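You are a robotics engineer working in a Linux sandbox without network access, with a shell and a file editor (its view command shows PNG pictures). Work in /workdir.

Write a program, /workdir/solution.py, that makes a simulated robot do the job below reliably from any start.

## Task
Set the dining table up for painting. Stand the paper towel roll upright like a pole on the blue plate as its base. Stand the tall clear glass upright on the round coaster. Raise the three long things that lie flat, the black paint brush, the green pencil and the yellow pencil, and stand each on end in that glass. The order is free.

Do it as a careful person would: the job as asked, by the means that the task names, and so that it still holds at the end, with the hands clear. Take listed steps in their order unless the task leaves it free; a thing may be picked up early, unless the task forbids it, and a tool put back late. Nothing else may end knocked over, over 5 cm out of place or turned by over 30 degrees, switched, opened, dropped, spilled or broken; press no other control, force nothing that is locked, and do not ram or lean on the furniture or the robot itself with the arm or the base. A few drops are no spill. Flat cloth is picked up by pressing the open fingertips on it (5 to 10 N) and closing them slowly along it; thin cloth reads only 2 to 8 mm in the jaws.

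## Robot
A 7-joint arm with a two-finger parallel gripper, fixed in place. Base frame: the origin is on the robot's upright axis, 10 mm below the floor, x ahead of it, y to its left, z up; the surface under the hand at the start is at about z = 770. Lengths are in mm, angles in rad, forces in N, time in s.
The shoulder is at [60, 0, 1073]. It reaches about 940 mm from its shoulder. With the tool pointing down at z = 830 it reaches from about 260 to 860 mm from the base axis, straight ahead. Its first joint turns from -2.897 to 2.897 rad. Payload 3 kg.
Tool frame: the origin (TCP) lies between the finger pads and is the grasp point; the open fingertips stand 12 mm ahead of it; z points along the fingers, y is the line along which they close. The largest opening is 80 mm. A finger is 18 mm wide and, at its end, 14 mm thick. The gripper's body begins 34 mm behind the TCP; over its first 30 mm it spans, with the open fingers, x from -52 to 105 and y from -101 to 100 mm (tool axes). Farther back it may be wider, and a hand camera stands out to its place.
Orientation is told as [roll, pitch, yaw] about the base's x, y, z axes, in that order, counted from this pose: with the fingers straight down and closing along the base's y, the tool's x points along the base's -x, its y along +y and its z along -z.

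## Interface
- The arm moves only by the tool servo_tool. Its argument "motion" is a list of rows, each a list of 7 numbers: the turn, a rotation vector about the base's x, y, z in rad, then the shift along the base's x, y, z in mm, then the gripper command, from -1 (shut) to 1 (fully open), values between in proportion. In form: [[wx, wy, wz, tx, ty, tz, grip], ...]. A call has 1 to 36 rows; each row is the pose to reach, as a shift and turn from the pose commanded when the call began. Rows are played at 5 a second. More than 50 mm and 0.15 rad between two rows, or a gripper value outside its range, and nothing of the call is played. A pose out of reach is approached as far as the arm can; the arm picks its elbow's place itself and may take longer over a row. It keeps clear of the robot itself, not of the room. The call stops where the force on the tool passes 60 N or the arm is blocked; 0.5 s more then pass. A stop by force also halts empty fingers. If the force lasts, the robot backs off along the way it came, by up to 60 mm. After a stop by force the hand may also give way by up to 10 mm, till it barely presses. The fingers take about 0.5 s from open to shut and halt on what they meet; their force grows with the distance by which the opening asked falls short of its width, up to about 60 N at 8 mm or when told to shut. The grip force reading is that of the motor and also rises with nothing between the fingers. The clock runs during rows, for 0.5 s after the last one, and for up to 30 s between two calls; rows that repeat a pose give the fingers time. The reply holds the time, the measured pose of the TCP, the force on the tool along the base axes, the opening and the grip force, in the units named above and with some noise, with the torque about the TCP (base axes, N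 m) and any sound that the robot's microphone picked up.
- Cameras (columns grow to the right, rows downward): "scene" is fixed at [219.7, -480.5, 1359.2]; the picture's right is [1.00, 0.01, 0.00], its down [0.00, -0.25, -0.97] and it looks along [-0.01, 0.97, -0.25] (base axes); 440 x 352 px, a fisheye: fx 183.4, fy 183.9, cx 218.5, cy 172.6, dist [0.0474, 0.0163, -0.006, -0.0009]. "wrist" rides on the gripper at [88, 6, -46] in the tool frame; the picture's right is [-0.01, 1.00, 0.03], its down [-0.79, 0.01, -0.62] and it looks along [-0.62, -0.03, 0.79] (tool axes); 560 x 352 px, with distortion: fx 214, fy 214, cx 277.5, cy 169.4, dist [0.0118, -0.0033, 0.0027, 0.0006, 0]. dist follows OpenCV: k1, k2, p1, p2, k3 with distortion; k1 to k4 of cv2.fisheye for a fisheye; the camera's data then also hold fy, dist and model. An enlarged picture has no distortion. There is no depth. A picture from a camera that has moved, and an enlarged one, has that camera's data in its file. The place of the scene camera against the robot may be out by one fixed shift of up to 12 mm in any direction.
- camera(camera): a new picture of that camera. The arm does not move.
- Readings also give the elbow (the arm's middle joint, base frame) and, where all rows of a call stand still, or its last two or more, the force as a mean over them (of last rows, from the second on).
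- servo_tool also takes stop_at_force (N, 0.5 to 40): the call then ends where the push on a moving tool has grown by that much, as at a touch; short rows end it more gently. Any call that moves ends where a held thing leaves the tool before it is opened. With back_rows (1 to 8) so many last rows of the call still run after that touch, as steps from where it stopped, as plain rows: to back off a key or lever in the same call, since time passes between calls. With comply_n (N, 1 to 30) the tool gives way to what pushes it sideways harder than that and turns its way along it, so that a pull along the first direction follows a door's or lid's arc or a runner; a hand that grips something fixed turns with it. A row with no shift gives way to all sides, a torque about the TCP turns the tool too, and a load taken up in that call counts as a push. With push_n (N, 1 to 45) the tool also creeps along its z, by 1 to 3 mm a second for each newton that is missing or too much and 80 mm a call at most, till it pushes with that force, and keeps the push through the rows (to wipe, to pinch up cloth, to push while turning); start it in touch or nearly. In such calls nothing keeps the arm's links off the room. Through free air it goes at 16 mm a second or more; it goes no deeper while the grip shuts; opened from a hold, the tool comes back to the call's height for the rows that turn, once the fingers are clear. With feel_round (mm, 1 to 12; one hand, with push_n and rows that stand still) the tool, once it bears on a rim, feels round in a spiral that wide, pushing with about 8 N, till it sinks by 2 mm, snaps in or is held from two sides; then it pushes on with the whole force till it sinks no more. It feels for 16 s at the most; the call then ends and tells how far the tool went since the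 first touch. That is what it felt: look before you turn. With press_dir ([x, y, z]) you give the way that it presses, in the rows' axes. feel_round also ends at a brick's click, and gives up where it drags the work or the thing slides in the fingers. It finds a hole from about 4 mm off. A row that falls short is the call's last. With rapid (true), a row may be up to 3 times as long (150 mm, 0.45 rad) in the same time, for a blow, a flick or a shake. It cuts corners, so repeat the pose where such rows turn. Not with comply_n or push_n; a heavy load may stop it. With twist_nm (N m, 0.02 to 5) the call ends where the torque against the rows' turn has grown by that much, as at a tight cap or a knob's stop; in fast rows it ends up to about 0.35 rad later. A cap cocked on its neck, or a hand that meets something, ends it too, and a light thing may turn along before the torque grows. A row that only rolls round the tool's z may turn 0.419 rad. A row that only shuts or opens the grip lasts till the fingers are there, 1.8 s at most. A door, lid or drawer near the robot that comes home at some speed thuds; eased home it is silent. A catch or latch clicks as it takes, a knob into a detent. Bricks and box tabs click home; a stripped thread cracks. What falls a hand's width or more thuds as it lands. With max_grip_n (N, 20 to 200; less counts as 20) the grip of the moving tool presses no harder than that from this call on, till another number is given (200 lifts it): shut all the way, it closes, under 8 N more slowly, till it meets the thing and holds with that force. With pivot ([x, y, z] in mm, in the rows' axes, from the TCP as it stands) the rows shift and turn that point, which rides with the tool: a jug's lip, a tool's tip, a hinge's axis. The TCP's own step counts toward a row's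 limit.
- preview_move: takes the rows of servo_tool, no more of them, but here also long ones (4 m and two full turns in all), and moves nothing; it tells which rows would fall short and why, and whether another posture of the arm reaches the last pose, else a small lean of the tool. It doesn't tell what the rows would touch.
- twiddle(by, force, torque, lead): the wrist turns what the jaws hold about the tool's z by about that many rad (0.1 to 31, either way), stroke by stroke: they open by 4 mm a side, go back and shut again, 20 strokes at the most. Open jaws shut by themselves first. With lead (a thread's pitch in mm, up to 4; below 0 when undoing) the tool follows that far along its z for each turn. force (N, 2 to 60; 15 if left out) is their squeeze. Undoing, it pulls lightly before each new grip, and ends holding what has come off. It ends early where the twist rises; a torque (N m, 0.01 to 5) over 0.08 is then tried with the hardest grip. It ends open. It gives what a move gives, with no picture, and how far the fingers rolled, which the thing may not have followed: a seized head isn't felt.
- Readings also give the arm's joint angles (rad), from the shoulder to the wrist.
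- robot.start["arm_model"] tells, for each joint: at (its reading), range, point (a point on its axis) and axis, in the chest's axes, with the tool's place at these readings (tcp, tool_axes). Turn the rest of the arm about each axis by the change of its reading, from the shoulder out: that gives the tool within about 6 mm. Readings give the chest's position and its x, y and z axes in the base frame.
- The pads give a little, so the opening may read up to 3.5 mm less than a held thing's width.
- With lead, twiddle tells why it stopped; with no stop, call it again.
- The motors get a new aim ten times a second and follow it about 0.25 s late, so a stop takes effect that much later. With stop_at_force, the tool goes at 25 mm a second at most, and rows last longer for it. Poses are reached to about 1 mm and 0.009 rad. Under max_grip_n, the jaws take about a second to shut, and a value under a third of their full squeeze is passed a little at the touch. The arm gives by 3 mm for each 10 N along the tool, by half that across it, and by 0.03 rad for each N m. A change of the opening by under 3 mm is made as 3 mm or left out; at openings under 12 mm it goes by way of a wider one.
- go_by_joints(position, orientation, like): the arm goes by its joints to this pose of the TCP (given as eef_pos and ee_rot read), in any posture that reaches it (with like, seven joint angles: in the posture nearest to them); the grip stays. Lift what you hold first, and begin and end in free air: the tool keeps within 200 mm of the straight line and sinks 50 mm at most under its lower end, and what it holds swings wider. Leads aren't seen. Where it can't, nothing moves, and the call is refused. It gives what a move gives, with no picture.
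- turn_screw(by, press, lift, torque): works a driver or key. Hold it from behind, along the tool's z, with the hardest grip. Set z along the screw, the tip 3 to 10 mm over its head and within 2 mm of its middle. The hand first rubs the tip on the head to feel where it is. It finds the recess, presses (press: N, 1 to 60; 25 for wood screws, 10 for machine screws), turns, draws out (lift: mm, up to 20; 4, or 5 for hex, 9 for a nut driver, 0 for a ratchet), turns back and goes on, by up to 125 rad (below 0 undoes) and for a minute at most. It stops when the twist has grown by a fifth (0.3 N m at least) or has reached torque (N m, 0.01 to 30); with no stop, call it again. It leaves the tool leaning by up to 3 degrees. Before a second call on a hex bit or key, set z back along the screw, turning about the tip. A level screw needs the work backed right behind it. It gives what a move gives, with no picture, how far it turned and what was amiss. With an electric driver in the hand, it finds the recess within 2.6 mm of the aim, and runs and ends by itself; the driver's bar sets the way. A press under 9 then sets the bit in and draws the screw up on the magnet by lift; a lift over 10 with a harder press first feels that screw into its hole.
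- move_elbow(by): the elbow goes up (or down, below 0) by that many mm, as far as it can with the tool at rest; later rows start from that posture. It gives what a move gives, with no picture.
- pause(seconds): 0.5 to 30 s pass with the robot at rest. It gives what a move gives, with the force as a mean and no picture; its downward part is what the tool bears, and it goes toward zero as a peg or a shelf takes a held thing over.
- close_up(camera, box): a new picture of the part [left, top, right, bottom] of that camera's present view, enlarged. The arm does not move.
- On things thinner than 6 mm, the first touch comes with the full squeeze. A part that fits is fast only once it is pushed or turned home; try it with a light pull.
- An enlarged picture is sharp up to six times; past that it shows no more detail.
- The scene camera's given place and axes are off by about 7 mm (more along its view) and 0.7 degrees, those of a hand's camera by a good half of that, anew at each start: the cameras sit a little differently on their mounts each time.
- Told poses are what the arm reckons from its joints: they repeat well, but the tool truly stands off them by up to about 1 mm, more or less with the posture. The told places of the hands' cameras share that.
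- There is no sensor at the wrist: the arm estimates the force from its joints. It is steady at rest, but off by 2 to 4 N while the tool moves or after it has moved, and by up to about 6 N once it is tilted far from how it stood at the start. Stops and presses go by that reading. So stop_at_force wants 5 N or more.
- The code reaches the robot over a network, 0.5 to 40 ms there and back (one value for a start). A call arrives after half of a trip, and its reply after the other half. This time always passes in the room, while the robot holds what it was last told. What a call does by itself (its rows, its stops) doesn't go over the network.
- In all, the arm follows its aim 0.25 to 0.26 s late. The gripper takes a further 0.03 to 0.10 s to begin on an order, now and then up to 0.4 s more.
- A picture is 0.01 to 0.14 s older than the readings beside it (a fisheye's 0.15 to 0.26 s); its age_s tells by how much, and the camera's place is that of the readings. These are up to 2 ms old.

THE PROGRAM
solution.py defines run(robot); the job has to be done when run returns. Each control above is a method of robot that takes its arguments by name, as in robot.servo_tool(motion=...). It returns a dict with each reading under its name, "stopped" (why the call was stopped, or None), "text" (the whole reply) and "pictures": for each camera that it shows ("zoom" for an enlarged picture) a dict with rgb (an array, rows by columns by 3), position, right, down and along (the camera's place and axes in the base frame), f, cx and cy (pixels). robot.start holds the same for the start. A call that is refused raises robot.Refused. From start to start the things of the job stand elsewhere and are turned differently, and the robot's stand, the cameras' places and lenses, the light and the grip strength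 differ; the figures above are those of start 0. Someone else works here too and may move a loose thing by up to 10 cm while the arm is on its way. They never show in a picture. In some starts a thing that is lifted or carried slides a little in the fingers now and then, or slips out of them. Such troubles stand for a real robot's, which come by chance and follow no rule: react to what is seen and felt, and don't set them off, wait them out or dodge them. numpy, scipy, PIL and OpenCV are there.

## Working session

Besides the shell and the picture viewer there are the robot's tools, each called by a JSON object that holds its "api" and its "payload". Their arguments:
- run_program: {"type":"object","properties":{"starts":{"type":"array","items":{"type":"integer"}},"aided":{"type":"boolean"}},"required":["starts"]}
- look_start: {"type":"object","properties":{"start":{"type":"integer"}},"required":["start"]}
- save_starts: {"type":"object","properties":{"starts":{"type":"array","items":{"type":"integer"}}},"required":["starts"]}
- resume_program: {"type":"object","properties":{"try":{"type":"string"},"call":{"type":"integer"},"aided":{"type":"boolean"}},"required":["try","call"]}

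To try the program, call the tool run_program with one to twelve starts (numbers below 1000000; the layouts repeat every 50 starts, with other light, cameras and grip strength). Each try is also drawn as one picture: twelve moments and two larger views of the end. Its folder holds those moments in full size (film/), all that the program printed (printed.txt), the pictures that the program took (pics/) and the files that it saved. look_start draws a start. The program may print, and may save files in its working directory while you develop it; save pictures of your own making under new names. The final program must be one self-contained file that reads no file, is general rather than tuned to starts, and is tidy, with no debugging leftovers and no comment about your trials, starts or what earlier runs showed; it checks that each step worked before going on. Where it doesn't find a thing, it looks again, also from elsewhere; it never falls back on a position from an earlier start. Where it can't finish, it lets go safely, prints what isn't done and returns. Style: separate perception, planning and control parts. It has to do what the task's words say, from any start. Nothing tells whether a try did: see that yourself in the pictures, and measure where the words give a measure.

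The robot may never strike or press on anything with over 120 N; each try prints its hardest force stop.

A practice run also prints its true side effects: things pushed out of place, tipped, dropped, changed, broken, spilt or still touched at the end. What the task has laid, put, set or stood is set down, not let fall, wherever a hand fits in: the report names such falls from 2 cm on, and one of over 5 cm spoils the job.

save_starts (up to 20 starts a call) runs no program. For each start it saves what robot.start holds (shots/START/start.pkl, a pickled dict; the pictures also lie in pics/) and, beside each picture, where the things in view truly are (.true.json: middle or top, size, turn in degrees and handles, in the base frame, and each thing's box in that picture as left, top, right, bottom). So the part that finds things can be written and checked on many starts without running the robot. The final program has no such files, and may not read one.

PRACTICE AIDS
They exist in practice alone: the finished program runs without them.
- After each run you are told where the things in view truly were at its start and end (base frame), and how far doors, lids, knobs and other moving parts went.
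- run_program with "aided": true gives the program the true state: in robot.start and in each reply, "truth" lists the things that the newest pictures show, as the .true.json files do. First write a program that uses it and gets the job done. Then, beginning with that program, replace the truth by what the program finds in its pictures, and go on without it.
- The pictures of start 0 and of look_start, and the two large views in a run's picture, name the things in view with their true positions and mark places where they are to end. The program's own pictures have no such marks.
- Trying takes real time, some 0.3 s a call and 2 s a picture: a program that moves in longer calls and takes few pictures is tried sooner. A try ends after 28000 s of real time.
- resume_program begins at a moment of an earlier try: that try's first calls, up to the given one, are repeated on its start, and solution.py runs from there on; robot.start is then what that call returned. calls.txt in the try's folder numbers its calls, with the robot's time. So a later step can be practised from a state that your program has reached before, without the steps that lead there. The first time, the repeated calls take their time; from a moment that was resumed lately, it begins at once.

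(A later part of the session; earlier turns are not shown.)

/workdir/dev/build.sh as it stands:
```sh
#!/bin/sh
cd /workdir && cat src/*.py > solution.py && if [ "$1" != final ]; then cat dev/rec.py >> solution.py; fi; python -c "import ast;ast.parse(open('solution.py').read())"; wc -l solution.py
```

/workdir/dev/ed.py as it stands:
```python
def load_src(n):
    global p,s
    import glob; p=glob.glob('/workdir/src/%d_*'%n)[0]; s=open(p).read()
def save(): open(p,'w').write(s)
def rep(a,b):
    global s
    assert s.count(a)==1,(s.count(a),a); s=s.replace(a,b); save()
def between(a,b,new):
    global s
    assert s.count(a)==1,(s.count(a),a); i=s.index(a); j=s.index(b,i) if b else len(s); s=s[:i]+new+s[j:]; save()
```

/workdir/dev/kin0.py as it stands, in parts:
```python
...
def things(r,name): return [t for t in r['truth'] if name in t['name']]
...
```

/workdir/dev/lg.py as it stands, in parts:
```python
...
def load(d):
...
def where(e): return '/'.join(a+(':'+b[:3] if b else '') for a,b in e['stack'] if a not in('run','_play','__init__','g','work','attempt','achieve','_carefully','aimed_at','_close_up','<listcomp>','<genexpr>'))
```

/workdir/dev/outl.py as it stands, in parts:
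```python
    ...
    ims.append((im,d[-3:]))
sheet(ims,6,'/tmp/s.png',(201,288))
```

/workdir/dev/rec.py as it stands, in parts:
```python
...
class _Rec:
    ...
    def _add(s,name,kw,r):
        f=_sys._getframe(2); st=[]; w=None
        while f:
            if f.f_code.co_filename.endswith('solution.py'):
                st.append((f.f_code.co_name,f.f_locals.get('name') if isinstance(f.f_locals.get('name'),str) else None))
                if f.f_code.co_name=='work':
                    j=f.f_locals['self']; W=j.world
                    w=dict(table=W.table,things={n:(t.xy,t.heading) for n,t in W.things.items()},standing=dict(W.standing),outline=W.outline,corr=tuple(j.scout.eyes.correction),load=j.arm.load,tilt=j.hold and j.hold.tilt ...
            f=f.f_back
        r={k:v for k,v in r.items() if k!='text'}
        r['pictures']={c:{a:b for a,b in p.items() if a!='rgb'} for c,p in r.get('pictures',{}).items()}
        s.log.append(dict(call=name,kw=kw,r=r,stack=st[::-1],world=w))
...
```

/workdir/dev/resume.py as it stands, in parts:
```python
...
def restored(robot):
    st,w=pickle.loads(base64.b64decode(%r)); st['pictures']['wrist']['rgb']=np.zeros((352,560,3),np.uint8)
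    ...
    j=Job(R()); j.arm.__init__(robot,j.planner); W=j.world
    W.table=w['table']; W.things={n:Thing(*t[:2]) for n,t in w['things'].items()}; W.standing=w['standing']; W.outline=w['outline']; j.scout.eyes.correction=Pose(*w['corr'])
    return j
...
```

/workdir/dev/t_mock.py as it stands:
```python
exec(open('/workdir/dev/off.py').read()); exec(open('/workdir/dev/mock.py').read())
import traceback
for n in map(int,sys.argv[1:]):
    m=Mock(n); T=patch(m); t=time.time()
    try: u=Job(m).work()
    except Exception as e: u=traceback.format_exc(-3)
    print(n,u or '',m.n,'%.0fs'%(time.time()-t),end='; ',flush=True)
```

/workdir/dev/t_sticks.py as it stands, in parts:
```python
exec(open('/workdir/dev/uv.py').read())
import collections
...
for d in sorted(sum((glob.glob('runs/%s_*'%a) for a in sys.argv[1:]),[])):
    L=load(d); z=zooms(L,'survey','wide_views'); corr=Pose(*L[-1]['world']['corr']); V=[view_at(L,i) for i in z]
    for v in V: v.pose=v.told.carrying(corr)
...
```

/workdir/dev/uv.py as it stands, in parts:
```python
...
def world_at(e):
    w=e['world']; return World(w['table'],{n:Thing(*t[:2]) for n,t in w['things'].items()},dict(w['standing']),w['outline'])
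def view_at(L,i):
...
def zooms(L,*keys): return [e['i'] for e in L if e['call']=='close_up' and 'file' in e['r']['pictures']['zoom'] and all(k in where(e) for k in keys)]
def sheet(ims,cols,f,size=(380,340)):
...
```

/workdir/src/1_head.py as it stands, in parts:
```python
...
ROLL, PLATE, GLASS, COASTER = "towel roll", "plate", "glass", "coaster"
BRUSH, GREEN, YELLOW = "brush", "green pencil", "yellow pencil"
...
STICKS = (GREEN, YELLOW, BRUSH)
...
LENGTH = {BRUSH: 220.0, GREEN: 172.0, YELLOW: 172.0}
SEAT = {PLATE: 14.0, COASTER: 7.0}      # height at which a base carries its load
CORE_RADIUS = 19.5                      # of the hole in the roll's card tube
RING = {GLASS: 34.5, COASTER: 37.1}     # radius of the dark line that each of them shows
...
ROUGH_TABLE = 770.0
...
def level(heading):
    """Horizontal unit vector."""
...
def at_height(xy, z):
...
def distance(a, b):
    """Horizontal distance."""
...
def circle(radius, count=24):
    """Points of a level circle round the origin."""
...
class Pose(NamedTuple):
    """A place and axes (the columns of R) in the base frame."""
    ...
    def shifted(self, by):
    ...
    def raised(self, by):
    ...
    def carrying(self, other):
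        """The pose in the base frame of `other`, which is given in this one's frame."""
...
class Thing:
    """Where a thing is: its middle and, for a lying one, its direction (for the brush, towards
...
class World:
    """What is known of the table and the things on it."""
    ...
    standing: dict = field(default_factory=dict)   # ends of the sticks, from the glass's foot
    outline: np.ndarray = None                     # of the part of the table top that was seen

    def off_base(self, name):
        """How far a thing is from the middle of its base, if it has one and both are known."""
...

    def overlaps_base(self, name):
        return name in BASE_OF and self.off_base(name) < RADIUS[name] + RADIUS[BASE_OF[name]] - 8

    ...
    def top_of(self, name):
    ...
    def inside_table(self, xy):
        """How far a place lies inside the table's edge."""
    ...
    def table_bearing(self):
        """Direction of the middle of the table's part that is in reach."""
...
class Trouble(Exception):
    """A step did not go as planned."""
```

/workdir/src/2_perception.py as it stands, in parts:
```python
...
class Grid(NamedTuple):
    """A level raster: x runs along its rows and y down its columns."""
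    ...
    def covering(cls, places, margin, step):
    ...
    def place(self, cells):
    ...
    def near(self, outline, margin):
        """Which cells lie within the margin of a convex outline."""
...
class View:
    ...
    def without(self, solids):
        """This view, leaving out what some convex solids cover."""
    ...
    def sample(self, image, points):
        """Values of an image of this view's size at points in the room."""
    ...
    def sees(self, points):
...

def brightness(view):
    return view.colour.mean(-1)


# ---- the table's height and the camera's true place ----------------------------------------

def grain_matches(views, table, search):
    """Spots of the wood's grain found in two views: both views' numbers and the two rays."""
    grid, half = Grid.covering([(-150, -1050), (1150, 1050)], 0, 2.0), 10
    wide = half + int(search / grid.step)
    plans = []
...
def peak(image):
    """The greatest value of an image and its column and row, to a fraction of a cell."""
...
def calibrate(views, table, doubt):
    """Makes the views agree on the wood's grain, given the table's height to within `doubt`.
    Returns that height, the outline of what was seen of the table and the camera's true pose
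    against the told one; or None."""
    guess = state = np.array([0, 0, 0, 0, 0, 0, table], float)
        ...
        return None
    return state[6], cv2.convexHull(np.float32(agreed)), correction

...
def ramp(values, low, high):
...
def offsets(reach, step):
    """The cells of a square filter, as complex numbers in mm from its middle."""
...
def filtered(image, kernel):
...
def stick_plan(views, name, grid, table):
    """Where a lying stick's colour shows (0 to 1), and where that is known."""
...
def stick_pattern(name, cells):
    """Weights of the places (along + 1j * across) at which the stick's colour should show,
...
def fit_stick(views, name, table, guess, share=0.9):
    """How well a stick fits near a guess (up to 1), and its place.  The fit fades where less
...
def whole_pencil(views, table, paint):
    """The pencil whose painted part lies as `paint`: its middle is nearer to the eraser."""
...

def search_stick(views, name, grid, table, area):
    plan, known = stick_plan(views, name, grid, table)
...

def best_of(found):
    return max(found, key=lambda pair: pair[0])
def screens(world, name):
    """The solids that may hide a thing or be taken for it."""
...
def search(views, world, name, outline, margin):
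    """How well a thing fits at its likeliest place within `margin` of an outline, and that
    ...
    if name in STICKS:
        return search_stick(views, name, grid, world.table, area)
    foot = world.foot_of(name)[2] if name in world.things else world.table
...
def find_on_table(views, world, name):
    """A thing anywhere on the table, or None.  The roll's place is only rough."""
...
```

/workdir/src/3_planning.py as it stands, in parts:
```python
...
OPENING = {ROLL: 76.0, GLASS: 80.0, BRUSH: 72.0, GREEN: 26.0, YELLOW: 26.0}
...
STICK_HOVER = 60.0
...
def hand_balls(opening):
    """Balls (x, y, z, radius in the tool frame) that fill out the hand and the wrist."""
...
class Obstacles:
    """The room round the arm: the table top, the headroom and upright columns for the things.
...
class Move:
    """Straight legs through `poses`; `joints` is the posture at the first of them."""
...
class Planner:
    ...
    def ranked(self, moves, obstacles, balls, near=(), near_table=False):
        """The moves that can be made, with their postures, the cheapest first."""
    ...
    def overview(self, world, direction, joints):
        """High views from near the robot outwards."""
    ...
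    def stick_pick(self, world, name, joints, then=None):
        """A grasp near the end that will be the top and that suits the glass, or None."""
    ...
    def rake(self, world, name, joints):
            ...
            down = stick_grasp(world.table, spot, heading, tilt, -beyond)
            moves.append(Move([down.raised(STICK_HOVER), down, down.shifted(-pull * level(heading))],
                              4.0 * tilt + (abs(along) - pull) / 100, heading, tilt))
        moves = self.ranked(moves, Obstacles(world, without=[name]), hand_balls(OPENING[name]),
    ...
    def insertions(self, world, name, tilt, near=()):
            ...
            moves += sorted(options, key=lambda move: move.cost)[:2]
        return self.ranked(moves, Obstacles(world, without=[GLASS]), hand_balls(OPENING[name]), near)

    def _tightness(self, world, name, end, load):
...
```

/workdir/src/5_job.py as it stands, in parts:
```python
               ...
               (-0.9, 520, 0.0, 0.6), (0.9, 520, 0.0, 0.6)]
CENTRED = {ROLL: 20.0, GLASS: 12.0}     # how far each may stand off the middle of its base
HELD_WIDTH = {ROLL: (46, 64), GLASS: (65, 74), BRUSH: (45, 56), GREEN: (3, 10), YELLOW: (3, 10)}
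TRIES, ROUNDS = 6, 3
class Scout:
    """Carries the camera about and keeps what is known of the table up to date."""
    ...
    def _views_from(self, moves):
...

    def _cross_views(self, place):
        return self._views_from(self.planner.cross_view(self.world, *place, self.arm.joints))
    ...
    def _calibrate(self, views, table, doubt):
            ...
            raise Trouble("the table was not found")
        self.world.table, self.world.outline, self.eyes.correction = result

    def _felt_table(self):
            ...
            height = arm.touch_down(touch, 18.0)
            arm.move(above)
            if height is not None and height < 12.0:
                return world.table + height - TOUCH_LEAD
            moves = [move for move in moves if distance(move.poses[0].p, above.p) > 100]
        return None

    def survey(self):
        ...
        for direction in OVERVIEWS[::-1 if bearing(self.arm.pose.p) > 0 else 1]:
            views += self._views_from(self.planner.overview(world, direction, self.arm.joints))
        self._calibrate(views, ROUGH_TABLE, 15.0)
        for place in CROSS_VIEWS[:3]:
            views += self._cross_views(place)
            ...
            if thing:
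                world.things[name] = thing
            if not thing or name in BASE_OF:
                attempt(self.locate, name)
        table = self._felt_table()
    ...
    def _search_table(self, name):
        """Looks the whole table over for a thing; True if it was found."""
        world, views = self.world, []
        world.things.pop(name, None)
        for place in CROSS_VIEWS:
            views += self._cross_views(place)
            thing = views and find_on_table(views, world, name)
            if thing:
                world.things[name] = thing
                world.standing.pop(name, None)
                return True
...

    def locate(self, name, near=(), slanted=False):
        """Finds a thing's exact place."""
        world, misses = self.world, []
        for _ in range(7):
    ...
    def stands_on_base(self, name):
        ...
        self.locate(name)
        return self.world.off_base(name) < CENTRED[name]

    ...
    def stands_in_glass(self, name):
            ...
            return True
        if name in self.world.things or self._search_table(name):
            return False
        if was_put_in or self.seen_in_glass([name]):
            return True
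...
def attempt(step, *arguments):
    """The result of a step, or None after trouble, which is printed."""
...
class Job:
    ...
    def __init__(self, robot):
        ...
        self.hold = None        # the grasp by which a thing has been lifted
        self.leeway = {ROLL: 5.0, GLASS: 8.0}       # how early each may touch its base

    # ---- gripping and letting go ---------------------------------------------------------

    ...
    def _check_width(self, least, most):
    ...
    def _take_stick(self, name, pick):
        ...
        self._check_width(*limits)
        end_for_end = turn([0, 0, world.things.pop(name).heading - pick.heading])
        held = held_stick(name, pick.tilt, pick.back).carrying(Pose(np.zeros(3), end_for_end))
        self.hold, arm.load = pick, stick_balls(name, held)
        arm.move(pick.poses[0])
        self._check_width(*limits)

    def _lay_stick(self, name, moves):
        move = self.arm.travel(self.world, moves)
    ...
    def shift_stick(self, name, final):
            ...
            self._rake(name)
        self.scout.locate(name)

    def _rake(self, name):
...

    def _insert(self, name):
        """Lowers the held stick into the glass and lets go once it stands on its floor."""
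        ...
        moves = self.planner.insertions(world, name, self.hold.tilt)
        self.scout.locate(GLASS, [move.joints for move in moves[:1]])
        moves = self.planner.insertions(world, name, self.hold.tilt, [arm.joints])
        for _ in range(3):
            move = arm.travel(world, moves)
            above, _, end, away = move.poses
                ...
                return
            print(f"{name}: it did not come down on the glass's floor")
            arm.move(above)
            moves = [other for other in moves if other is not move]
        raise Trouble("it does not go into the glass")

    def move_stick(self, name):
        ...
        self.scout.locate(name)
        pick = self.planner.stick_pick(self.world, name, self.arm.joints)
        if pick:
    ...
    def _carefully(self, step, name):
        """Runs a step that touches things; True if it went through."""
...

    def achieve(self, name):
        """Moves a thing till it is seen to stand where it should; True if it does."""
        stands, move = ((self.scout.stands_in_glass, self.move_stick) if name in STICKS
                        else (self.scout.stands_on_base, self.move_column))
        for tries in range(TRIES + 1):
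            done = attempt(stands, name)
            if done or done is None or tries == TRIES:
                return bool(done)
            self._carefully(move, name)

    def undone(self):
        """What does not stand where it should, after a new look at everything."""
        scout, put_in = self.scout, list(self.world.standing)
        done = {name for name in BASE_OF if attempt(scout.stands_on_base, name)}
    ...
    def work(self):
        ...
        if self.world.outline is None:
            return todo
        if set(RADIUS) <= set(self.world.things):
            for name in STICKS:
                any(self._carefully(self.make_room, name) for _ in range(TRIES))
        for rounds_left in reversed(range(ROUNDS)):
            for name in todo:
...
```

```bash
cd /workdir && export OMP_NUM_THREADS=1 OPENBLAS_NUM_THREADS=1 && cat > dev/t_false.py <<'EOF'
exec(open('/workdir/dev/uv.py').read())
def patch(V,t,table):
    s=np.arange(-140,140,.8); a=np.arange(-40,40,.8); P=at_height(t.xy,table+4)+s[None,:,None]*level(t.heading)+a[:,None,None]*level(t.heading+np.pi/2)
    tot=0;w=0
    for v in V:
        k=v.sample(v.clear,P); tot=tot+np.dstack([v.sample(v.bgr[...,c].astype(np.float32),P) for c in range(3)])*k[...,None]; w=w+k
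    return (tot/(w[...,None]+1e-6)).astype(np.uint8)
ims=[]
for n,cases in ((YELLOW,'021_start400:27 022_start455:33 021_start401:32 022_start453:38'),(GREEN,'022_start455:38 021_start400:27 021_start400:32 022_start461:39'),(BRUSH,'022_start459:41 022_start458:41')):
  for c in cases.split():
    d,i=c.split(':'); i=int(i); L=load('runs/'+d); corr=Pose(*L[-1]['world']['corr']); V=[view_at(L,k) for k in range(i,i+4)]
    for v in V: v.pose=v.told.carrying(corr)
    k=[e['i'] for e in L if 'survey' in where(e)][-1]+1; w0=world_at(L[k]); t=w0.things[n]
    h=level(t.heading)*LENGTH[n]/2; sol=np.vstack([w0.top_of(n)+e*h+circle(32 if n==BRUSH else 10) for e in (-1,1)])
    W=[v.without([sol]) for v in V]; f,t=search(W,w0,n,w0.outline,80)
    ims.append((patch([v.without(screens(w0,n)) for v in W],t,w0.table),'%s %s %.2f in%.0f'%(c[-6:],n[:3],f,w0.inside_table(t.xy))))
for d in '022_start456 022_start454 021_start422'.split():
    L=load('runs/'+d); i=zooms(L,'look_at:yel')[0]; w=world_at(L[i]); v=view_at(L,i); f,t=search([v],w,YELLOW,w.things[YELLOW].xy,110)
    ims.append((patch([v.without(screens(w,YELLOW))],t,w.table),'%s true %.2f'%(d[-3:],f)))
sheet(ims,3,'/tmp/s.png',(480,140))
EOF
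python dev/t_false.py
```

```text
(no output)
```

View /tmp/s.png

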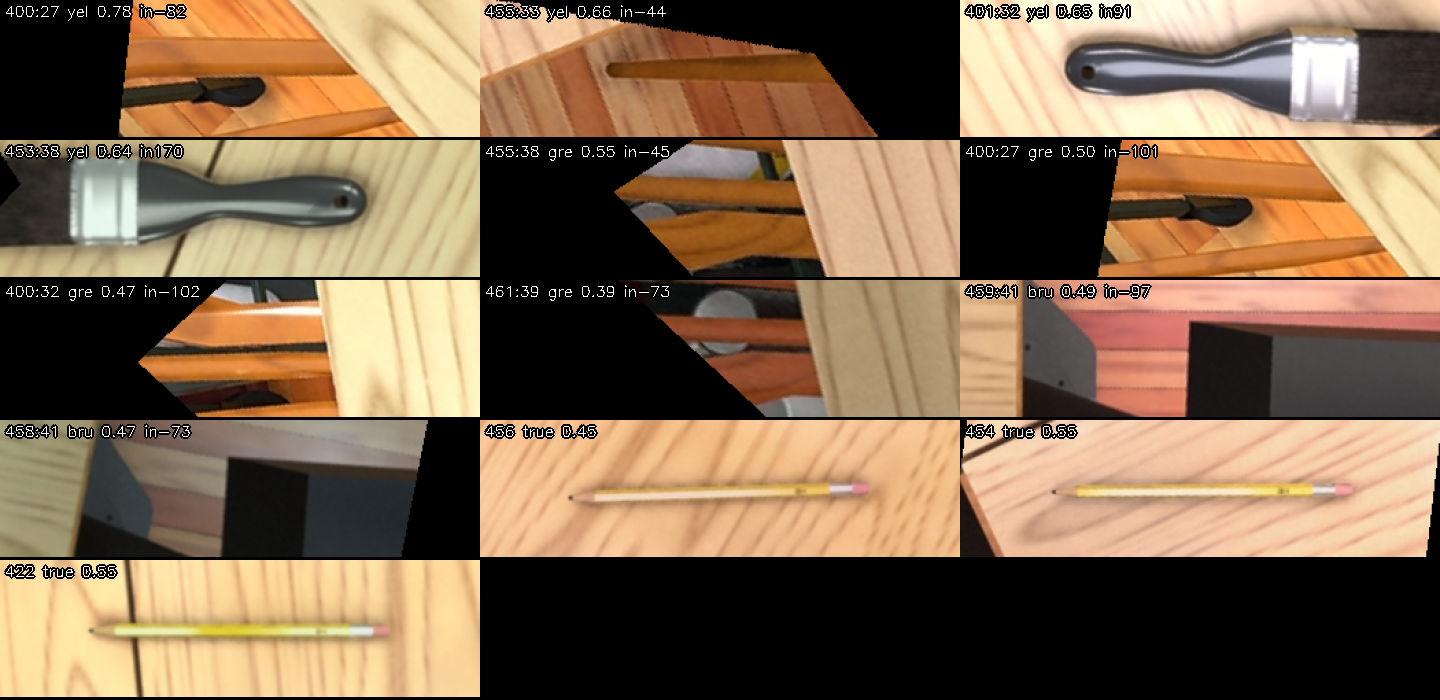

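```bash
cd /workdir && export OMP_NUM_THREADS=1 OPENBLAS_NUM_THREADS=1 && cat > dev/t_false.py <<'EOF'
exec(open('/workdir/dev/uv.py').read())
def patch(V,t,table):
    s=np.arange(-140,140,1.); a=np.arange(-50,50,1.); P=at_height(t.xy,table+4)+s[None,:,None]*level(t.heading)+a[:,None,None]*level(t.heading+np.pi/2)
    tot=0;w=0
    for v in V:
        k=v.sample(v.clear,P); tot=tot+np.dstack([v.sample(v.colour[...,c],P) for c in range(3)])*k[...,None]; w=w+k
    return np.float16(tot/(w[...,None]+1e-6)),w>.5
def wood(V,w):
    g=Grid.covering(w.outline,0,10.); P=g.place(np.dstack(np.meshgrid(*map(range,g.size))))[g.near(w.outline,0)]; P=np.c_[P,np.full(len(P),w.table)]
    return np.median(np.vstack([np.column_stack([v.sample(v.colour[...,c],P) for c in range(3)])[v.sees(P)] for v in V]),0)
out=[]
def add(kind,d,i,n,V,w,f,t):
    V=[v.without(screens(w,n)) for v in V]; out.append(dict(kind=kind,d=d[-3:],i=i,n=n,f=f,patch=patch(V,t,w.table),wood=wood(V,w),inside=w.inside_table(t.xy)))
for d in sorted(glob.glob('runs/02[12]_*'))[int(sys.argv[1])::2]:
    L=load(d); z=zooms(L,'survey','wide_views'); corr=Pose(*L[-1]['world']['corr']); V=[view_at(L,i) for i in z]
    for v in V: v.pose=v.told.carrying(corr)
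    k=[e['i'] for e in L if 'survey' in where(e)][-1]+1; w0=world_at(L[k])
    for n in STICKS:
        t=w0.things[n]; h=level(t.heading)*LENGTH[n]/2; sol=np.vstack([w0.top_of(n)+e*h+circle(32 if n==BRUSH else 10) for e in (-1,1)])
        for a in range(len(V)-12,len(V),4):
            W=[v.without([sol]) for v in V[a:a+4]]; f,t=search(W,w0,n,w0.outline,80); add('false',d,z[a],n,W,w0,f,t)
            f,t=search(V[a:a+4],w0,n,w0.things[n].xy,10); add('wide',d,z[a],n,V[a:a+4],w0,f,t)
        for i in zooms(L,'look_at:'+n[:3]):
            w=world_at(L[i]); v=view_at(L,i); f,t=search([v],w,n,w.things[n].xy,110); add('near',d,i,n,[v],w,f,t)
pickle.dump(out,open('/tmp/cand%s.pkl'%sys.argv[1],'wb'))
EOF
(python dev/t_false.py 0 & python dev/t_false.py 1; wait) 2>&1 | tail -5
cat > /tmp/a.py <<'EOF'
import pickle,numpy as np
C=pickle.load(open('/tmp/cand0.pkl','rb'))+pickle.load(open('/tmp/cand1.pkl','rb'))
def sides(c):
    p,k=c['patch']; p=np.float32(p); o=[]
    a,b=(32,42) if c['n']=='brush' else (9,19)
    for s in (np.s_[50+a:50+b,70:210],np.s_[50-b:50-a,70:210]):
        v=p[s][k[s]]
        d=np.median(v,0)-c['wood'] if len(v)>200 else np.zeros(3)
        o.append([d[0]-d[1],d[1]-d[2],d.mean()])
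    return np.array(o)
T=[c for c in C if c['kind']!='false' and c['f']>.45 and not(c['d']=='452' and c['n'][0]=='y' and c['i']>140)]
S=np.array([sides(c) for c in T]).reshape(-1,3); print(len(T),'true pct',np.round(np.percentile(S,[0,1,5,50,95,99,100],axis=0).T,2))
for c in sorted(C,key=lambda c:-c['f']):
    if c['f']>.36 and (c['kind']=='false' or c['d']=='452' and c['n'][0]=='y' and c['i']>140): print(c['d'],c['i'],c['n'][:3],'%.2f'%c['f'],'in%.0f'%c['inside'],np.round(sides(c),2).tolist())
EOF
python /tmp/a.py | sed 's/\([0-9]\.[0-9][0-9]\)[0-9]*/\1/g'
```

```text
148 true pct [[-0.13 -0.08 -0.05  0.    0.05  0.07  0.09]
 [-0.16 -0.11 -0.09 -0.01  0.03  0.04  0.05]
 [-0.28 -0.17 -0.11 -0.02  0.1   0.15  0.21]]
400 27 yel 0.78 in-82 [[0.03, 0.00, -1.34], [0.34, 0.36, -0.47]]
452 415 yel 0.66 in-10 [[0.67, 0.07, -0.82], [0.18, 0.34, -0.76]]
455 33 yel 0.66 in-44 [[0.28, 0.25, -0.58], [0.31, 0.20, -0.63]]
452 159 yel 0.65 in10 [[0.41, -0.0, -0.34], [0.00, 0.01, -0.00]]
401 32 yel 0.65 in91 [[-0.07, -0.20, -0.68], [-0.0, -0.07, -0.52]]
452 180 yel 0.65 in4 [[0.37, -0.03, -0.30], [0.0, 0.00, -0.02]]
453 38 yel 0.64 in170 [[-0.00, -0.07, -0.11], [-0.12, -0.25, -0.91]]
452 360 yel 0.64 in6 [[0.37, -0.02, -0.33], [0.00, 0.01, -0.05]]
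452 413 yel 0.64 in-14 [[0.58, 0.12, -0.95], [0.21, 0.31, -0.64]]
452 362 yel 0.64 in4 [[0.37, -0.02, -0.31], [0.00, 0.02, -0.05]]
457 28 yel 0.63 in151 [[-0.15, -0.20, -0.85], [-0.00, -0.03, -0.66]]
453 33 yel 0.63 in169 [[-0.02, -0.09, -0.00], [-0.11, -0.20, -0.74]]
452 161 yel 0.63 in6 [[0.37, -0.01, -0.31], [0.00, 0.01, -0.01]]
452 417 yel 0.62 in-12 [[0.54, 0.11, -1.04], [0.18, 0.31, -0.61]]
452 301 yel 0.62 in9 [[0.28, -0.10, -0.20], [0.0, 0.00, -0.02]]
452 213 yel 0.61 in10 [[0.28, -0.11, -0.18], [0.0, -0.0, 0.0]]
452 312 yel 0.60 in10 [[0.28, -0.10, -0.21], [0.0, 0.00, -0.02]]
452 191 yel 0.60 in8 [[0.30, -0.07, -0.23], [0.0, 0.00, -0.01]]
452 268 yel 0.60 in9 [[0.31, -0.07, -0.25], [0.00, 0.01, -0.05]]
452 349 yel 0.60 in9 [[0.31, -0.07, -0.27], [0.00, 0.01, -0.05]]
452 202 yel 0.60 in9 [[0.28, -0.11, -0.18], [0.0, 0.00, 0.0]]
452 290 yel 0.59 in9 [[0.28, -0.10, -0.21], [0.0, 0.00, -0.02]]
452 279 yel 0.59 in9 [[0.28, -0.10, -0.21], [0.0, 0.00, -0.02]]
452 323 yel 0.59 in10 [[0.28, -0.10, -0.21], [0.0, 0.00, -0.02]]
452 163 yel 0.58 in3 [[0.34, -0.05, -0.28], [0.0, 0.00, -0.02]]
422 31 yel 0.58 in117 [[-0.00, -0.10, -0.03], [-0.10, -0.20, -0.58]]
461 39 yel 0.58 in-63 [[-0.01, -0.17, -1.37], [-0.07, -0.20, -0.15]]
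452 31 yel 0.57 in81 [[-0.01, -0.23, -0.69], [-0.00, -0.10, -0.37]]
436 32 yel 0.57 in197 [[-0.05, -0.12, -0.10], [-0.18, -0.30, -0.68]]
452 364 yel 0.57 in3 [[0.33, -0.05, -0.27], [0.00, 0.00, -0.03]]
461 44 yel 0.56 in85 [[-0.11, -0.25, -0.87], [0.01, -0.02, -0.87]]
455 38 gre 0.55 in-45 [[0.31, 0.75, -0.82], [0.30, 0.64, -0.80]]
452 375 yel 0.54 in3 [[0.31, -0.07, -0.25], [0.00, 0.00, -0.03]]
452 419 yel 0.54 in-4 [[0.54, 0.07, -0.75], [0.15, 0.27, -0.69]]
455 43 yel 0.54 in86 [[-0.15, -0.25, -1.23], [0.01, -0.0, -0.69]]
456 33 yel 0.53 in64 [[-0.07, -0.25, -0.70], [0.0, -0.01, -0.43]]
452 169 yel 0.52 in9 [[-0.15, -0.33, -1.07], [-0.01, -0.05, 0.05]]
452 386 yel 0.52 in5 [[0.34, -0.05, -0.28], [0.00, 0.00, -0.03]]
455 38 yel 0.50 in-62 [[0.21, 0.18, -0.72], [0.31, 0.20, -0.82]]
400 27 gre 0.50 in-101 [[0.30, 0.36, -0.44], [0.43, 0.61, -0.70]]
458 31 yel 0.50 in-41 [[0.36, 0.18, -0.70], [0.33, 0.18, -0.68]]
462 34 yel 0.50 in-29 [[-0.14, -0.31, -0.87], [0.00, 0.01, -0.68]]
452 157 yel 0.49 in8 [[0.34, -0.05, -0.30], [-0.0, 0.00, 0.01]]
454 44 yel 0.49 in61 [[-0.01, -0.15, -0.93], [0.07, -0.00, -0.75]]
459 41 bru 0.49 in-97 [[0.25, -0.15, -1.37], [0.10, -0.15, 0.05]]
452 411 yel 0.49 in-101 [[0.43, 0.09, -0.34], [0.44, 0.07, -0.41]]
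460 32 yel 0.48 in69 [[-0.15, -0.25, -1.10], [0.03, 0.00, -0.85]]
463 29 yel 0.47 in-59 [[0.18, 0.69, -0.57], [0.03, 0.40, -0.23]]
458 41 bru 0.47 in-73 [[-0.00, -0.18, -1.60], [0.07, -0.17, -0.18]]
400 32 gre 0.47 in-102 [[0.40, 0.41, -0.56], [0.37, 0.37, -0.43]]
452 397 yel 0.46 in6 [[0.31, -0.05, -0.27], [0.0, 0.00, -0.01]]
456 43 yel 0.46 in-11 [[0.28, 0.01, -0.38], [-0.01, -0.01, 0.05]]
422 41 bru 0.44 in-89 [[-0.15, -0.11, -1.0], [-0.07, -0.07, 0.10]]
458 41 yel 0.44 in65 [[-0.14, -0.28, -0.95], [-0.00, 0.0, -0.5]]
452 405 yel 0.44 in5 [[0.41, -0.01, -0.36], [0.00, 0.00, -0.01]]
422 41 yel 0.44 in-29 [[0.25, 0.23, -0.97], [-0.21, -0.25, 0.20]]
452 155 yel 0.42 in10 [[0.37, -0.02, -0.38], [-0.00, -0.02, 0.02]]
400 37 yel 0.42 in20 [[0.0, -0.18, -0.93], [0.10, 0.12, -0.68]]
452 41 yel 0.41 in-27 [[0.55, 0.05, -0.5], [0.47, 0.20, -0.62]]
461 39 gre 0.39 in-73 [[0.47, 0.18, -0.67], [0.46, 0.21, -0.70]]
463 39 bru 0.39 in-58 [[0.05, 0.10, -0.14], [-0.00, -0.17, -1.52]]
400 32 yel 0.38 in99 [[-0.05, -0.27, -1.04], [0.02, -0.05, -0.30]]
462 44 yel 0.38 in-36 [[0.02, 0.02, -0.03], [0.27, 0.05, -0.33]]
454 39 bru 0.37 in-70 [[0.17, 0.11, -0.23], [0.09, -0.07, -1.62]]
452 36 bru 0.37 in-5 [[0.47, 0.00, -0.34], [-0.00, -0.03, 0.07]]
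436 42 bru 0.37 in-81 [[0.00, -0.18, -0.03], [0.14, -0.07, -0.37]]
```

```bash
cd /workdir && cat > /tmp/b.py <<'EOF'
import pickle,numpy as np
C=pickle.load(open('/tmp/cand0.pkl','rb'))+pickle.load(open('/tmp/cand1.pkl','rb'))
M=np.array([[1,-1,0],[0,1,-1],[1/3,1/3,1/3]])
for d in sorted({c['d'] for c in C}):
    W=np.array([c['wood'] for c in C if c['d']==d])@M.T
    print(d,np.round(np.nanmedian(W,0),2),np.round(np.nanmin(W,0)-np.nanmedian(W,0),2),np.round(np.nanmax(W,0)-np.nanmedian(W,0),2))
EOF
python /tmp/b.py
```

```text
400 [0.06 0.23 5.46] [-0.01 -0.02 -0.07] [0.03 0.01 0.01]
401 [0.11 0.2  5.44] [-0.11 -0.05 -0.02] [0.03 0.   0.09]
422 [0.15 0.31 5.31] [-0.05 -0.03 -0.28] [0.02 0.03 0.12]
436 [0.22 0.24 5.22] [-0.01 -0.03 -0.05] [0.   0.01 0.03]
452 [0.14 0.39 5.3 ] [-0.04 -0.05 -0.08] [0.02 0.03 0.1 ]
453 [0.08 0.3  5.24] [-0.   -0.02 -0.01] [0.01 0.   0.05]
454 [0.14 0.2  5.42] [-0.08 -0.03 -0.06] [0.06 0.01 0.06]
455 [0.17 0.19 5.29] [-0.01 -0.01 -0.04] [0.01 0.01 0.08]
456 [0.21 0.29 5.32] [-0.   -0.02 -0.07] [0.03 0.02 0.02]
457 [0.17 0.16 5.41] [-0.02 -0.03 -0.13] [0.01 0.01 0.02]
458 [0.05 0.25 5.1 ] [-0.01 -0.03 -0.08] [0.   0.01 0.06]
459 [0.19 0.26 5.22] [-0.01 -0.03 -0.14] [0.02 0.02 0.04]
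460 [0.13 0.14 5.3 ] [-0.02 -0.01 -0.16] [0.03 0.02 0.12]
461 [0.11 0.22 5.22] [-0.01 -0.02 -0.01] [0.01 0.01 0.07]
462 [0.18 0.29 5.19] [-0.02 -0.03 -0.11] [0.01 0.01 0.03]
463 [0.15 0.33 5.3 ] [-0.07 -0.03 -0.02] [0.03 0.   0.13]
```

```bash
cd /workdir && cat > /tmp/e.py <<'EOF'
exec(open('/workdir/dev/ed.py').read())
load_src(1)
rep('''    outline: np.ndarray = None                     # of the part of the table top that was seen
''','''    outline: np.ndarray = None                     # of the part of the table top that was seen
    wood: np.ndarray = None                        # the table top's colour
''')
rep('''    def overlaps_base(self, name):''','''    def is_centred(self, name):
        return self.off_base(name) < CENTRED[name]

    def overlaps_base(self, name):''')
rep('''CORE_RADIUS = 19.5 ''','''CENTRED = {ROLL: 20.0, GLASS: 12.0}     # how far each may stand off the middle of its base
CORE_RADIUS = 19.5 ''')
load_src(2)
rep('''def brightness(view):
    return view.colour.mean(-1)
''','''def brightness(view):
    return view.colour.mean(-1)


def colours_at(views, points):
    """All colours that the views show at some points."""
    return np.vstack([np.column_stack([view.sample(view.colour[..., channel], points)
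                                       for channel in range(3)])[view.sees(points)]
                      for view in views])
''')
rep('Grid.covering([(-150, -1050), (1150, 1050)], 0, 2.0)','Grid.covering([(-350, -1050), (1150, 1050)], 0, 2.0)')
rep('''    Returns that height, the outline of what was seen of the table and the camera's true pose
    against the told one; or None."""''','''    Returns the spots of the table top on which they agree and the camera's true pose against
    the told one; or None."""''')
rep('''    return state[6], cv2.convexHull(np.float32(agreed)), correction''','''    return np.insert(agreed, 2, state[6], axis=1), correction''')
between('def search_stick(','def best_of','''def off_the_wood(views, world, name, thing):
    """How far a side of a lying stick shows anything but the bare table top (0 to 1)."""
    line = (at_height(thing.xy, world.table)
            + np.outer(np.arange(-70, 70, 3), level(thing.heading)))
    aside = (37.0 if name == BRUSH else 14.0) * level(thing.heading + np.pi / 2)
    unlike = 0.0
    for colours in (colours_at(views, line + aside), colours_at(views, line - aside)):
        if len(colours) > 10:
            change = np.median(colours, 0) - world.wood
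            unlike = max(unlike, np.linalg.norm([*np.diff(change), 0.35 * change.mean()]))
    return ramp(unlike, 0.16, 0.3)


def search_stick(views, world, name, grid, area):
    def judged(fit, thing):
        return fit - 0.35 * off_the_wood(views, world, name, thing), thing

    plan, known = stick_plan(views, name, grid, world.table)
    cells = offsets(LENGTH[name] / 2 + 22, grid.step)
    found = []
    for heading in np.arange(72) * np.pi / (36 if name == BRUSH else 72):
        inside, *around = stick_pattern(name, cells * np.exp(-1j * heading))
        fit, cell = peak(area * filtered(plan * known, inside - np.mean(around, 0)))
        found.append(judged(fit, Thing(grid.place(cell), heading)))
    fit, thing = fit_stick(views, name, world.table, best_of(found)[1])
    return judged(fit, thing if name == BRUSH else whole_pencil(views, world.table, thing))


''')
rep('search_stick(views, name, grid, world.table, area)','search_stick(views, world, name, grid, area)')
load_src(3)
rep('''            moves.append(Move([down.raised(STICK_HOVER), down, down.shifted(-pull * level(heading))],
''','''            drawn = down.shifted(-pull * level(heading))
            moves.append(Move([down.raised(STICK_HOVER), down, drawn],
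''')
rep('''        return self.ranked(moves, Obstacles(world, without=[GLASS]), hand_balls(OPENING[name]), near)''',
'''        return self.ranked(moves, Obstacles(world, without=[GLASS]),
                           hand_balls(OPENING[name]), near)''')
load_src(5)
rep('''CENTRED = {ROLL: 20.0, GLASS: 12.0}     # how far each may stand off the middle of its base
''','')
rep('''        self.world.table, self.world.outline, self.eyes.correction = result
''','''        spots, self.eyes.correction = result
        self.world.table = spots[0, 2]
        self.world.outline = cv2.convexHull(np.float32(spots[:, :2]))
        self.world.wood = np.median(colours_at(views, spots), 0)
''')
rep('''    def _cross_views(self, place):''','''    def _overviews(self, direction):
        return self._views_from(self.planner.overview(self.world, direction, self.arm.joints))

    def _cross_views(self, place):''')
rep('''            views += self._views_from(self.planner.overview(world, direction, self.arm.joints))
        self._calibrate(views, ROUGH_TABLE, 15.0)
''','''            views += self._overviews(direction)
        self._calibrate(views, ROUGH_TABLE, 15.0)
        middle = world.table_bearing()
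        if abs(middle) > 0.25:
            views += self._overviews(middle + 1.2 * np.sign(middle))
''')
rep('''                world.things[name] = thing
                world.standing.pop(name, None)
''','''                world.things[name] = thing
''')
rep('''    def locate(self, name, near=(), slanted=False):
        """Finds a thing's exact place."""
''','''    def _found(self, name, near=(), slanted=False):
        """Looks for a thing's exact place: where it was, round there, then everywhere."""
''')
rep('''                world.things[name] = thing
                return
''','''                world.things[name] = thing
                return True
''')
rep('''        world.things.pop(name, None)
        raise Trouble(f"the {name} was not found")
''','''        world.things.pop(name, None)
        return False

    def locate(self, name, near=(), slanted=False):
        if not self._found(name, near, slanted):
            raise Trouble(f"the {name} was not found")
''')
rep('self.world.off_base(name) < CENTRED[name]','self.world.is_centred(name)')
rep('''        if name in self.world.things or self._search_table(name):
            return False
''','''        if self._found(name):
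            self.world.standing.pop(name, None)
            return False
''')
rep('world.things.pop(name).heading - pick.heading','world.things[name].heading - pick.heading')
rep('''        arm.move(pick.poses[0])
        self._check_width(*limits)
''','''        arm.move(pick.poses[0])
        self._check_width(*limits)
        del world.things[name]
''')
rep('''        self.scout.locate(GLASS, [move.joints for move in moves[:1]])
''','''        self.scout.locate(GLASS, [move.joints for move in moves[:1]])
        if not self._glass_is_ready():
            raise Trouble("the glass is no longer on the coaster")
''')
rep('''            print(f"{name}: it did not come down on the glass's floor")
            arm.move(above)
            moves = [other for other in moves if other is not move]
        raise Trouble("it does not go into the glass")
''','''            arm.move(above)
            if height is None or height < 0.0:
                break
            moves = [other for other in moves if other is not move]
        raise Trouble("it did not come down on the glass's floor")
''')
rep('''        self.scout.locate(name)
        pick = self.planner.stick_pick(''','''        pick = self.planner.stick_pick(''')
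rep('''        self.leeway = {ROLL: 5.0, GLASS: 8.0}       # how early each may touch its base
''','''        self.leeway = {ROLL: 5.0, GLASS: 8.0}       # how early each may touch its base
        self.rounds_left = ROUNDS
''')
rep('''    def _insert(self, name):''','''    def _glass_is_ready(self):
        """The sticks wait for the glass as long as it may still get onto the coaster."""
        world = self.world
        return GLASS in world.things and bool(world.is_centred(GLASS) or world.standing
                                              or not self.rounds_left)

    def _insert(self, name):''')
between('    def achieve(self, name):','    def undone','''    def achieve(self, name):
        """Moves a thing till it is seen to stand where it should or isn't found."""
        stands, move = ((self.scout.stands_in_glass, self.move_stick) if name in STICKS
                        else (self.scout.stands_on_base, self.move_column))
        for tries in range(TRIES + 1):
            if name in STICKS and not self._glass_is_ready():
                return
            done = attempt(stands, name)
            if done or done is None or tries == TRIES:
                return
            self._carefully(move, name)

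''')
between('        for rounds_left in reversed','        return todo\n\n\ndef run','''        while todo and self.rounds_left:
            self.rounds_left -= 1
            for name in todo:
                self.achieve(name)
            todo = self.undone()
''')
EOF
python /tmp/e.py && dev/build.sh && cat dev/off.py dev/mock.py
```

```text
2055 solution.py
import sys,time,pickle; sys.path.insert(0,'/workdir')
from tab2 import truth
import glob
for f in sorted(glob.glob('/workdir/src/*.py')): exec(compile(open(f).read(),f,'exec'))
NAMES={'paper towel roll':ROLL,'waffle plate':PLATE,'water glass':GLASS,'coaster':COASTER,'paint brush':BRUSH}
def world_of(T):
    w=World(min(t['foot_top_z'][0] for t in T)); pen=[GREEN,YELLOW]
    for t in T:
        n=NAMES.get(t['name']) or pen.pop(0)
        w.things[n]=Thing(np.array(t['centre'][:2]),np.radians(t['yaw'])+(np.pi if n==BRUSH else 0))
    return w
def setup(s):
    st=pickle.load(open(f'/workdir/shots/{s}/start.pkl','rb'))
    kin=Kinematics(st); q=np.array(st['joint angles']); tool=kin.pose(q); c=st['pictures']['wrist']
    mount=Pose(tool.to_own(c['position']),tool.R.T@np.column_stack([c['right'],c['down'],c['along']]))
    return st,Planner(kin,mount),world_of(truth(s)),q
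def outline_of(w):
    return cv2.convexHull(np.array([t.xy+110*level(a)[:2] for t in w.things.values() for a in HEADINGS],np.float32))
class Mock:
    class Refused(Exception): pass
    def __init__(s,n,T=None):
        s.start=pickle.load(open(f'/workdir/shots/{n}/start.pkl','rb')); s.T=T or truth(n); s.start['truth']=s.T
        s.k=Kinematics(s.start); s.q=np.array(s.start['joint angles']); s.P=s.k.pose(s.q); s.w=80; s.held=None; s.n=0
        c=s.c=s.start['pictures']['wrist']; s.m=Pose(s.P.to_own(c['position']),s.P.R.T@np.column_stack([c['right'],c['down'],c['along']]))
        s.z=min(t['foot_top_z'][0] for t in s.T)
    def rd(s,stopped=None):
        if s.held:
            t,rel,d=s.held; t['centre']=list(s.P.to_base(rel)); d=t['dir']=s.P.R@d; t['yaw']=np.degrees(np.arctan2(d[1],d[0])); t['tilt']=round(np.degrees(np.arcsin(min(1,abs(d[2])))))
        return {'eef_pos':list(s.P.p),'ee_rot':list(Rotation.from_matrix(s.P.R@TOOL_AT_ZERO).as_euler('xyz')),'joint angles':list(s.q),'gripper_width':s.w,'stopped':stopped,'truth':s.T,'contact_force':[0,0,0],'finger_force':0,'pictures':{},'clock':0}
    def go_by_joints(s,position,orientation,like):
        s.n+=1; s.q=np.array(like); s.P=s.k.pose(s.q); return s.rd()
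    def low(s):
        if not s.held: return s.P.p[2]-12*abs(s.P.R[2,2])-9*abs(s.P.R[2,0])-s.z
        s.rd(); t=s.held[0]; z=t['centre'][2]-s.z
        on=lambda n:any(n in u['name'] and distance(u['centre'],t['centre'])<60 for u in s.T)
        if 'roll' in t['name']: return z-139.5-14*on('plate')
        if 'glass' in t['name']: return z-70-7*on('coaster')
        return z-(t['size'][0]/2+16 if t['tilt']>45 else t['size'][2]/2)
    def servo_tool(s,motion,**kw):
        s.n+=1; P0=s.P; M=np.array(motion); D=np.diff(np.vstack([np.zeros(7),M]),axis=0)
        assert len(M)<=36 and np.linalg.norm(D[:,:3],axis=1).max()<=.15 and np.linalg.norm(D[:,3:6],axis=1).max()<=50
        for r in M:
            P=Pose(P0.p+r[3:6],turn(r[:3])@P0.R); q,ok=s.k.inverse(P.p,P.R,s.q,8)
            if not ok[0]: print('MOCK short',np.round(s.q,2)); return s.rd('short')
            dz=P.p[2]-s.P.p[2]; s.q=q[0]; s.P=P
            if 'stop_at_force' in kw and dz<-.1 and s.low()<0: s.P=s.P.raised(-s.low()); return s.rd('force')
        w=(M[-1,6]+1)*40
        if w>0: s.rd(); s.held=None; s.w=w
        elif not s.held:
            def dist(t):
                c=np.array(t['centre']); d=level(np.radians(t['yaw']))
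                if t['name'] in('pencil','paint brush'): return np.linalg.norm(c+np.clip((s.P.p-c)@d,-100,100)*d-s.P.p)
                return np.linalg.norm(c+UP*t['size'][2]/2-s.P.p)
            t=min((t for t in s.T if t['name'] not in('coaster','waffle plate')),key=dist)
            s.held=(t,s.P.to_own(t['centre']),s.P.R.T@level(np.radians(t['yaw']))); s.w={'pencil':6.2,'paint brush':50.3,'water glass':70,'paper towel roll':56}[t['name']]
        return s.rd()
    def camera(s,camera,box=None):
        R=s.P.R@s.m.R; c={**s.c,'position':s.P.to_base(s.m.p),'right':R[:,0],'down':R[:,1],'along':R[:,2]}
        return {'pictures':{camera if box is None else 'zoom':c},'truth':s.T,'stopped':None}
    close_up=camera
    def pause(s,seconds): return s.rd()
def patch(m):
    import builtins
    pens=[t for t in m.T if t['name']=='pencil']; T={NAMES[t['name']]:t for t in m.T if t['name'] in NAMES}; T[GREEN],T[YELLOW]=pens
    out=outline_of(world_of(m.T))
    def th(n): return Thing(np.array(T[n]['centre'][:2]),np.radians(T[n]['yaw'])+np.pi*(n==BRUSH))
    def search(views,world,name,outline,margin):
        return float(np.ndim(outline)>1 or distance(outline,T[name]['centre'])<margin),th(name)
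    def search_in_glass(views,world,name):
        c=T[name]['centre']-world.foot_of(GLASS); d=T[name].get('dir',UP); d=d*np.sign(d[2])
        return float(T[name]['tilt']>45),c+np.outer([-.5,.5],d)*LENGTH[name]
    globals().update(calibrate=lambda v,t,d:(m.z+(2 if d>1 else 0),out,AS_TOLD),search=search,search_in_glass=search_in_glass,find_on_table=lambda v,w,n:th(n),still_there=lambda v,w,n:distance(w.things[n].xy,T[n]['centre'])<5)
    return T
```

```bash
cd /workdir && export OMP_NUM_THREADS=1 OPENBLAS_NUM_THREADS=1 && sed -i "s/calibrate=lambda v,t,d:(m.z+(2 if d>1 else 0),out,AS_TOLD)/calibrate=lambda v,t,d:(np.insert(np.float64(out[:,0]),2,m.z+(2 if d>1 else 0),axis=1),AS_TOLD)/" dev/mock.py && sed -i "s/outline=W.outline,/outline=W.outline,wood=W.wood,/" dev/rec.py && sed -i "s/dict(w\['standing'\]),w\['outline'\])/dict(w['standing']),w['outline'],w.get('wood'))/" dev/uv.py && sed -i "s/W.outline=w\['outline'\];/W.outline=w['outline']; W.wood=w.get('wood');/" dev/resume.py && cat > /tmp/c.py <<'EOF'
exec(open('/workdir/dev/uv.py').read())
for d in sorted(glob.glob('runs/02[12]_*')):
    L=load(d); z=zooms(L,'survey','wide_views'); V=[view_at(L,i) for i in z]
    k=[e['i'] for e in L if 'survey' in where(e)][-1]+1; w0=world_at(L[k])
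    class E: pass
    S=Scout(None,E,None,World(770.)); S._calibrate(V,770.,15.); w=S.world; o=[d[-3:],'%.1f'%(w.table-w0.table),'b%.2f'%w.table_bearing()]
    t=find_on_table(V,w,ROLL); o.append('roll %.0f'%(distance(t.xy,w0.things[ROLL].xy) if t else -1)); w0.wood=w.wood
    for n in STICKS:
        f,t=search(V,w0,n,w0.outline,80); o.append('%s %.2f/%.0f'%(n[0],f,distance(t.xy,w0.things[n].xy)))
    n=YELLOW; t=w0.things[n]; h=level(t.heading)*LENGTH[n]/2; sol=np.vstack([w0.top_of(n)+e*h+circle(10) for e in (-1,1)])
    o.append('false'+''.join(' %.2f'%search([v.without([sol]) for v in V[a:a+4]],w0,n,w0.outline,80)[0] for a in range(len(V)-12,len(V),4)))
    if d[-3:]=='452':
        for i in zooms(L,'look_at:yel')[:8]:
            w=world_at(L[i]); w.wood=w0.wood; o.append('%.2f'%search([view_at(L,i)],w,n,w.things[n].xy,110)[0])
    print(*o,flush=True)
EOF
(python /tmp/c.py > /tmp/c.txt 2>&1 & python dev/t_mock.py 0 5 6 10 12 14 26 29 33 41 > /tmp/m.txt 2>&1; wait); cat /tmp/c.txt /tmp/m.txt
```

```text
400 -3.8 b0.03 roll 3 g 0.90/1 y 0.70/1 b 0.75/0 false 0.42 0.32 -0.01
401 1.3 b-0.05 roll 10 g 0.91/1 y 0.94/0 b 0.80/0 false 0.30 -0.14 -0.29
422 0.3 b0.08 roll 2 g 0.90/0 y 0.92/0 b 0.74/0 false 0.50 0.22 0.09
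436 -3.6 b-0.00 roll 3 g 0.86/3 y 0.91/1 b 0.67/1 false 0.21 -0.31 0.21
452 0.3 b0.03 roll 4 g 0.92/0 y 0.90/0 b 0.70/0 false 0.22 -0.16 0.06 0.88 0.28 0.14 0.30 0.28 0.23 0.17 0.30
453 1.3 b0.05 roll 1 g 0.93/1 y 0.94/1 b 0.76/0 false 0.08 0.28 0.29
454 0.6 b0.03 roll 16 g 0.92/0 y 0.94/0 b 0.77/0 false -0.26 0.17 0.20
455 1.0 b0.13 roll 4 g 0.91/1 y 0.94/0 b 0.78/0 false 0.30 0.34 0.14
456 -1.1 b-0.65 roll 5 g 0.92/1 y 0.91/0 b 0.79/0 false 0.18 0.01 0.10
457 0.1 b0.05 roll 2 g 0.91/1 y 0.93/0 b 0.73/0 false 0.28 0.17 -0.14
458 1.2 b0.13 roll 7 g 0.91/1 y 0.92/0 b 0.78/0 false 0.11 0.13 -0.03
459 0.3 b0.03 roll 1 g 0.93/0 y 0.92/0 b 0.78/0 false 0.05 0.06 -0.07
460 -0.6 b-0.00 roll 7 g 0.91/1 y 0.92/1 b 0.75/0 false 0.13 -0.08 -0.20
461 -0.3 b-0.00 roll 5 g 0.94/0 y 0.85/2 b 0.75/0 false -0.02 0.06 0.21
462 -0.2 b-0.45 roll 8 g 0.94/0 y 0.91/0 b 0.63/0 false 0.15 -0.00 0.20
463 1.1 b0.13 roll 3 g 0.90/2 y 0.94/0 b 0.80/0 false 0.17 0.13 -0.25
0  133 9s; 5  149 10s; 6  134 8s; 10  136 9s; 12  134 10s; 14  124 8s; 26  136 11s; 29  151 10s; 33  125 6s; 41  122 8s; 
```

```bash
cd /workdir && for r in 021_start400 021_start436 022_start453; do grep "touch\|calib" runs/$r/dbg.txt | tr '\n' ';'; echo; done; ls runs/021_start400
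```

```text
25 calibrate <_calibrate 770.74  [ 1.8 -1.5 -2.1];40 calibrate <_calibrate 766.26  [ 2.9  2.7 -2. ];48 touch <_felt_table 4.10;49 calibrate <_calibrate 769.57  [ 2.5  2.9 -4.8];57 touch <_take_column None;63 touch <move_column 3.73;76 touch <_take_column None;81 touch <move_column 1.81;96 touch <_take_column None;102 touch <move_column -0.04;116 touch <_fingers_to_table 0.50;125 touch <_insert 0.61;142 touch <_fingers_to_table 0.48;151 touch <_insert -0.14;168 touch <_fingers_to_table 0.38;180 touch <_insert 3.80;
29 calibrate <_calibrate 774.57  [ 3.2 -1.4 -1.1];45 calibrate <_calibrate 748.14  [ 1.8  3.4 11.8];54 touch <_felt_table 4.12;55 calibrate <_calibrate 751.50  [1.8 4.1 8.9];60 touch <_fingers_to_table 1.16;77 touch <_take_column None;82 touch <move_column 0.50;98 touch <_take_column None;104 touch <move_column -0.07;117 touch <_fingers_to_table 1.18;127 touch <_insert -0.42;144 touch <_fingers_to_table 0.26;155 touch <_insert -1.36;172 touch <_fingers_to_table 0.86;184 touch <_insert 15.70;
25 calibrate <_calibrate 779.04  [ 1.5 -1.2 -3.5];41 calibrate <_calibrate 762.22  [1.4 2.6 3.9];50 touch <_felt_table -0.46;51 calibrate <_calibrate 761.26  [1.4 2.3 4.7];60 touch <_take_column None;65 touch <move_column 0.42;82 touch <_take_column None;88 touch <move_column 0.37;102 touch <_fingers_to_table 0.51;110 touch <_insert 0.02;127 touch <_fingers_to_table 0.59;137 touch <_insert 1.37;154 touch <_fingers_to_table 0.70;184 touch <_insert 15.69;
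calls.txt
dbg.txt
film
film.png
log.pkl
pics
printed.txt
solution.py
```

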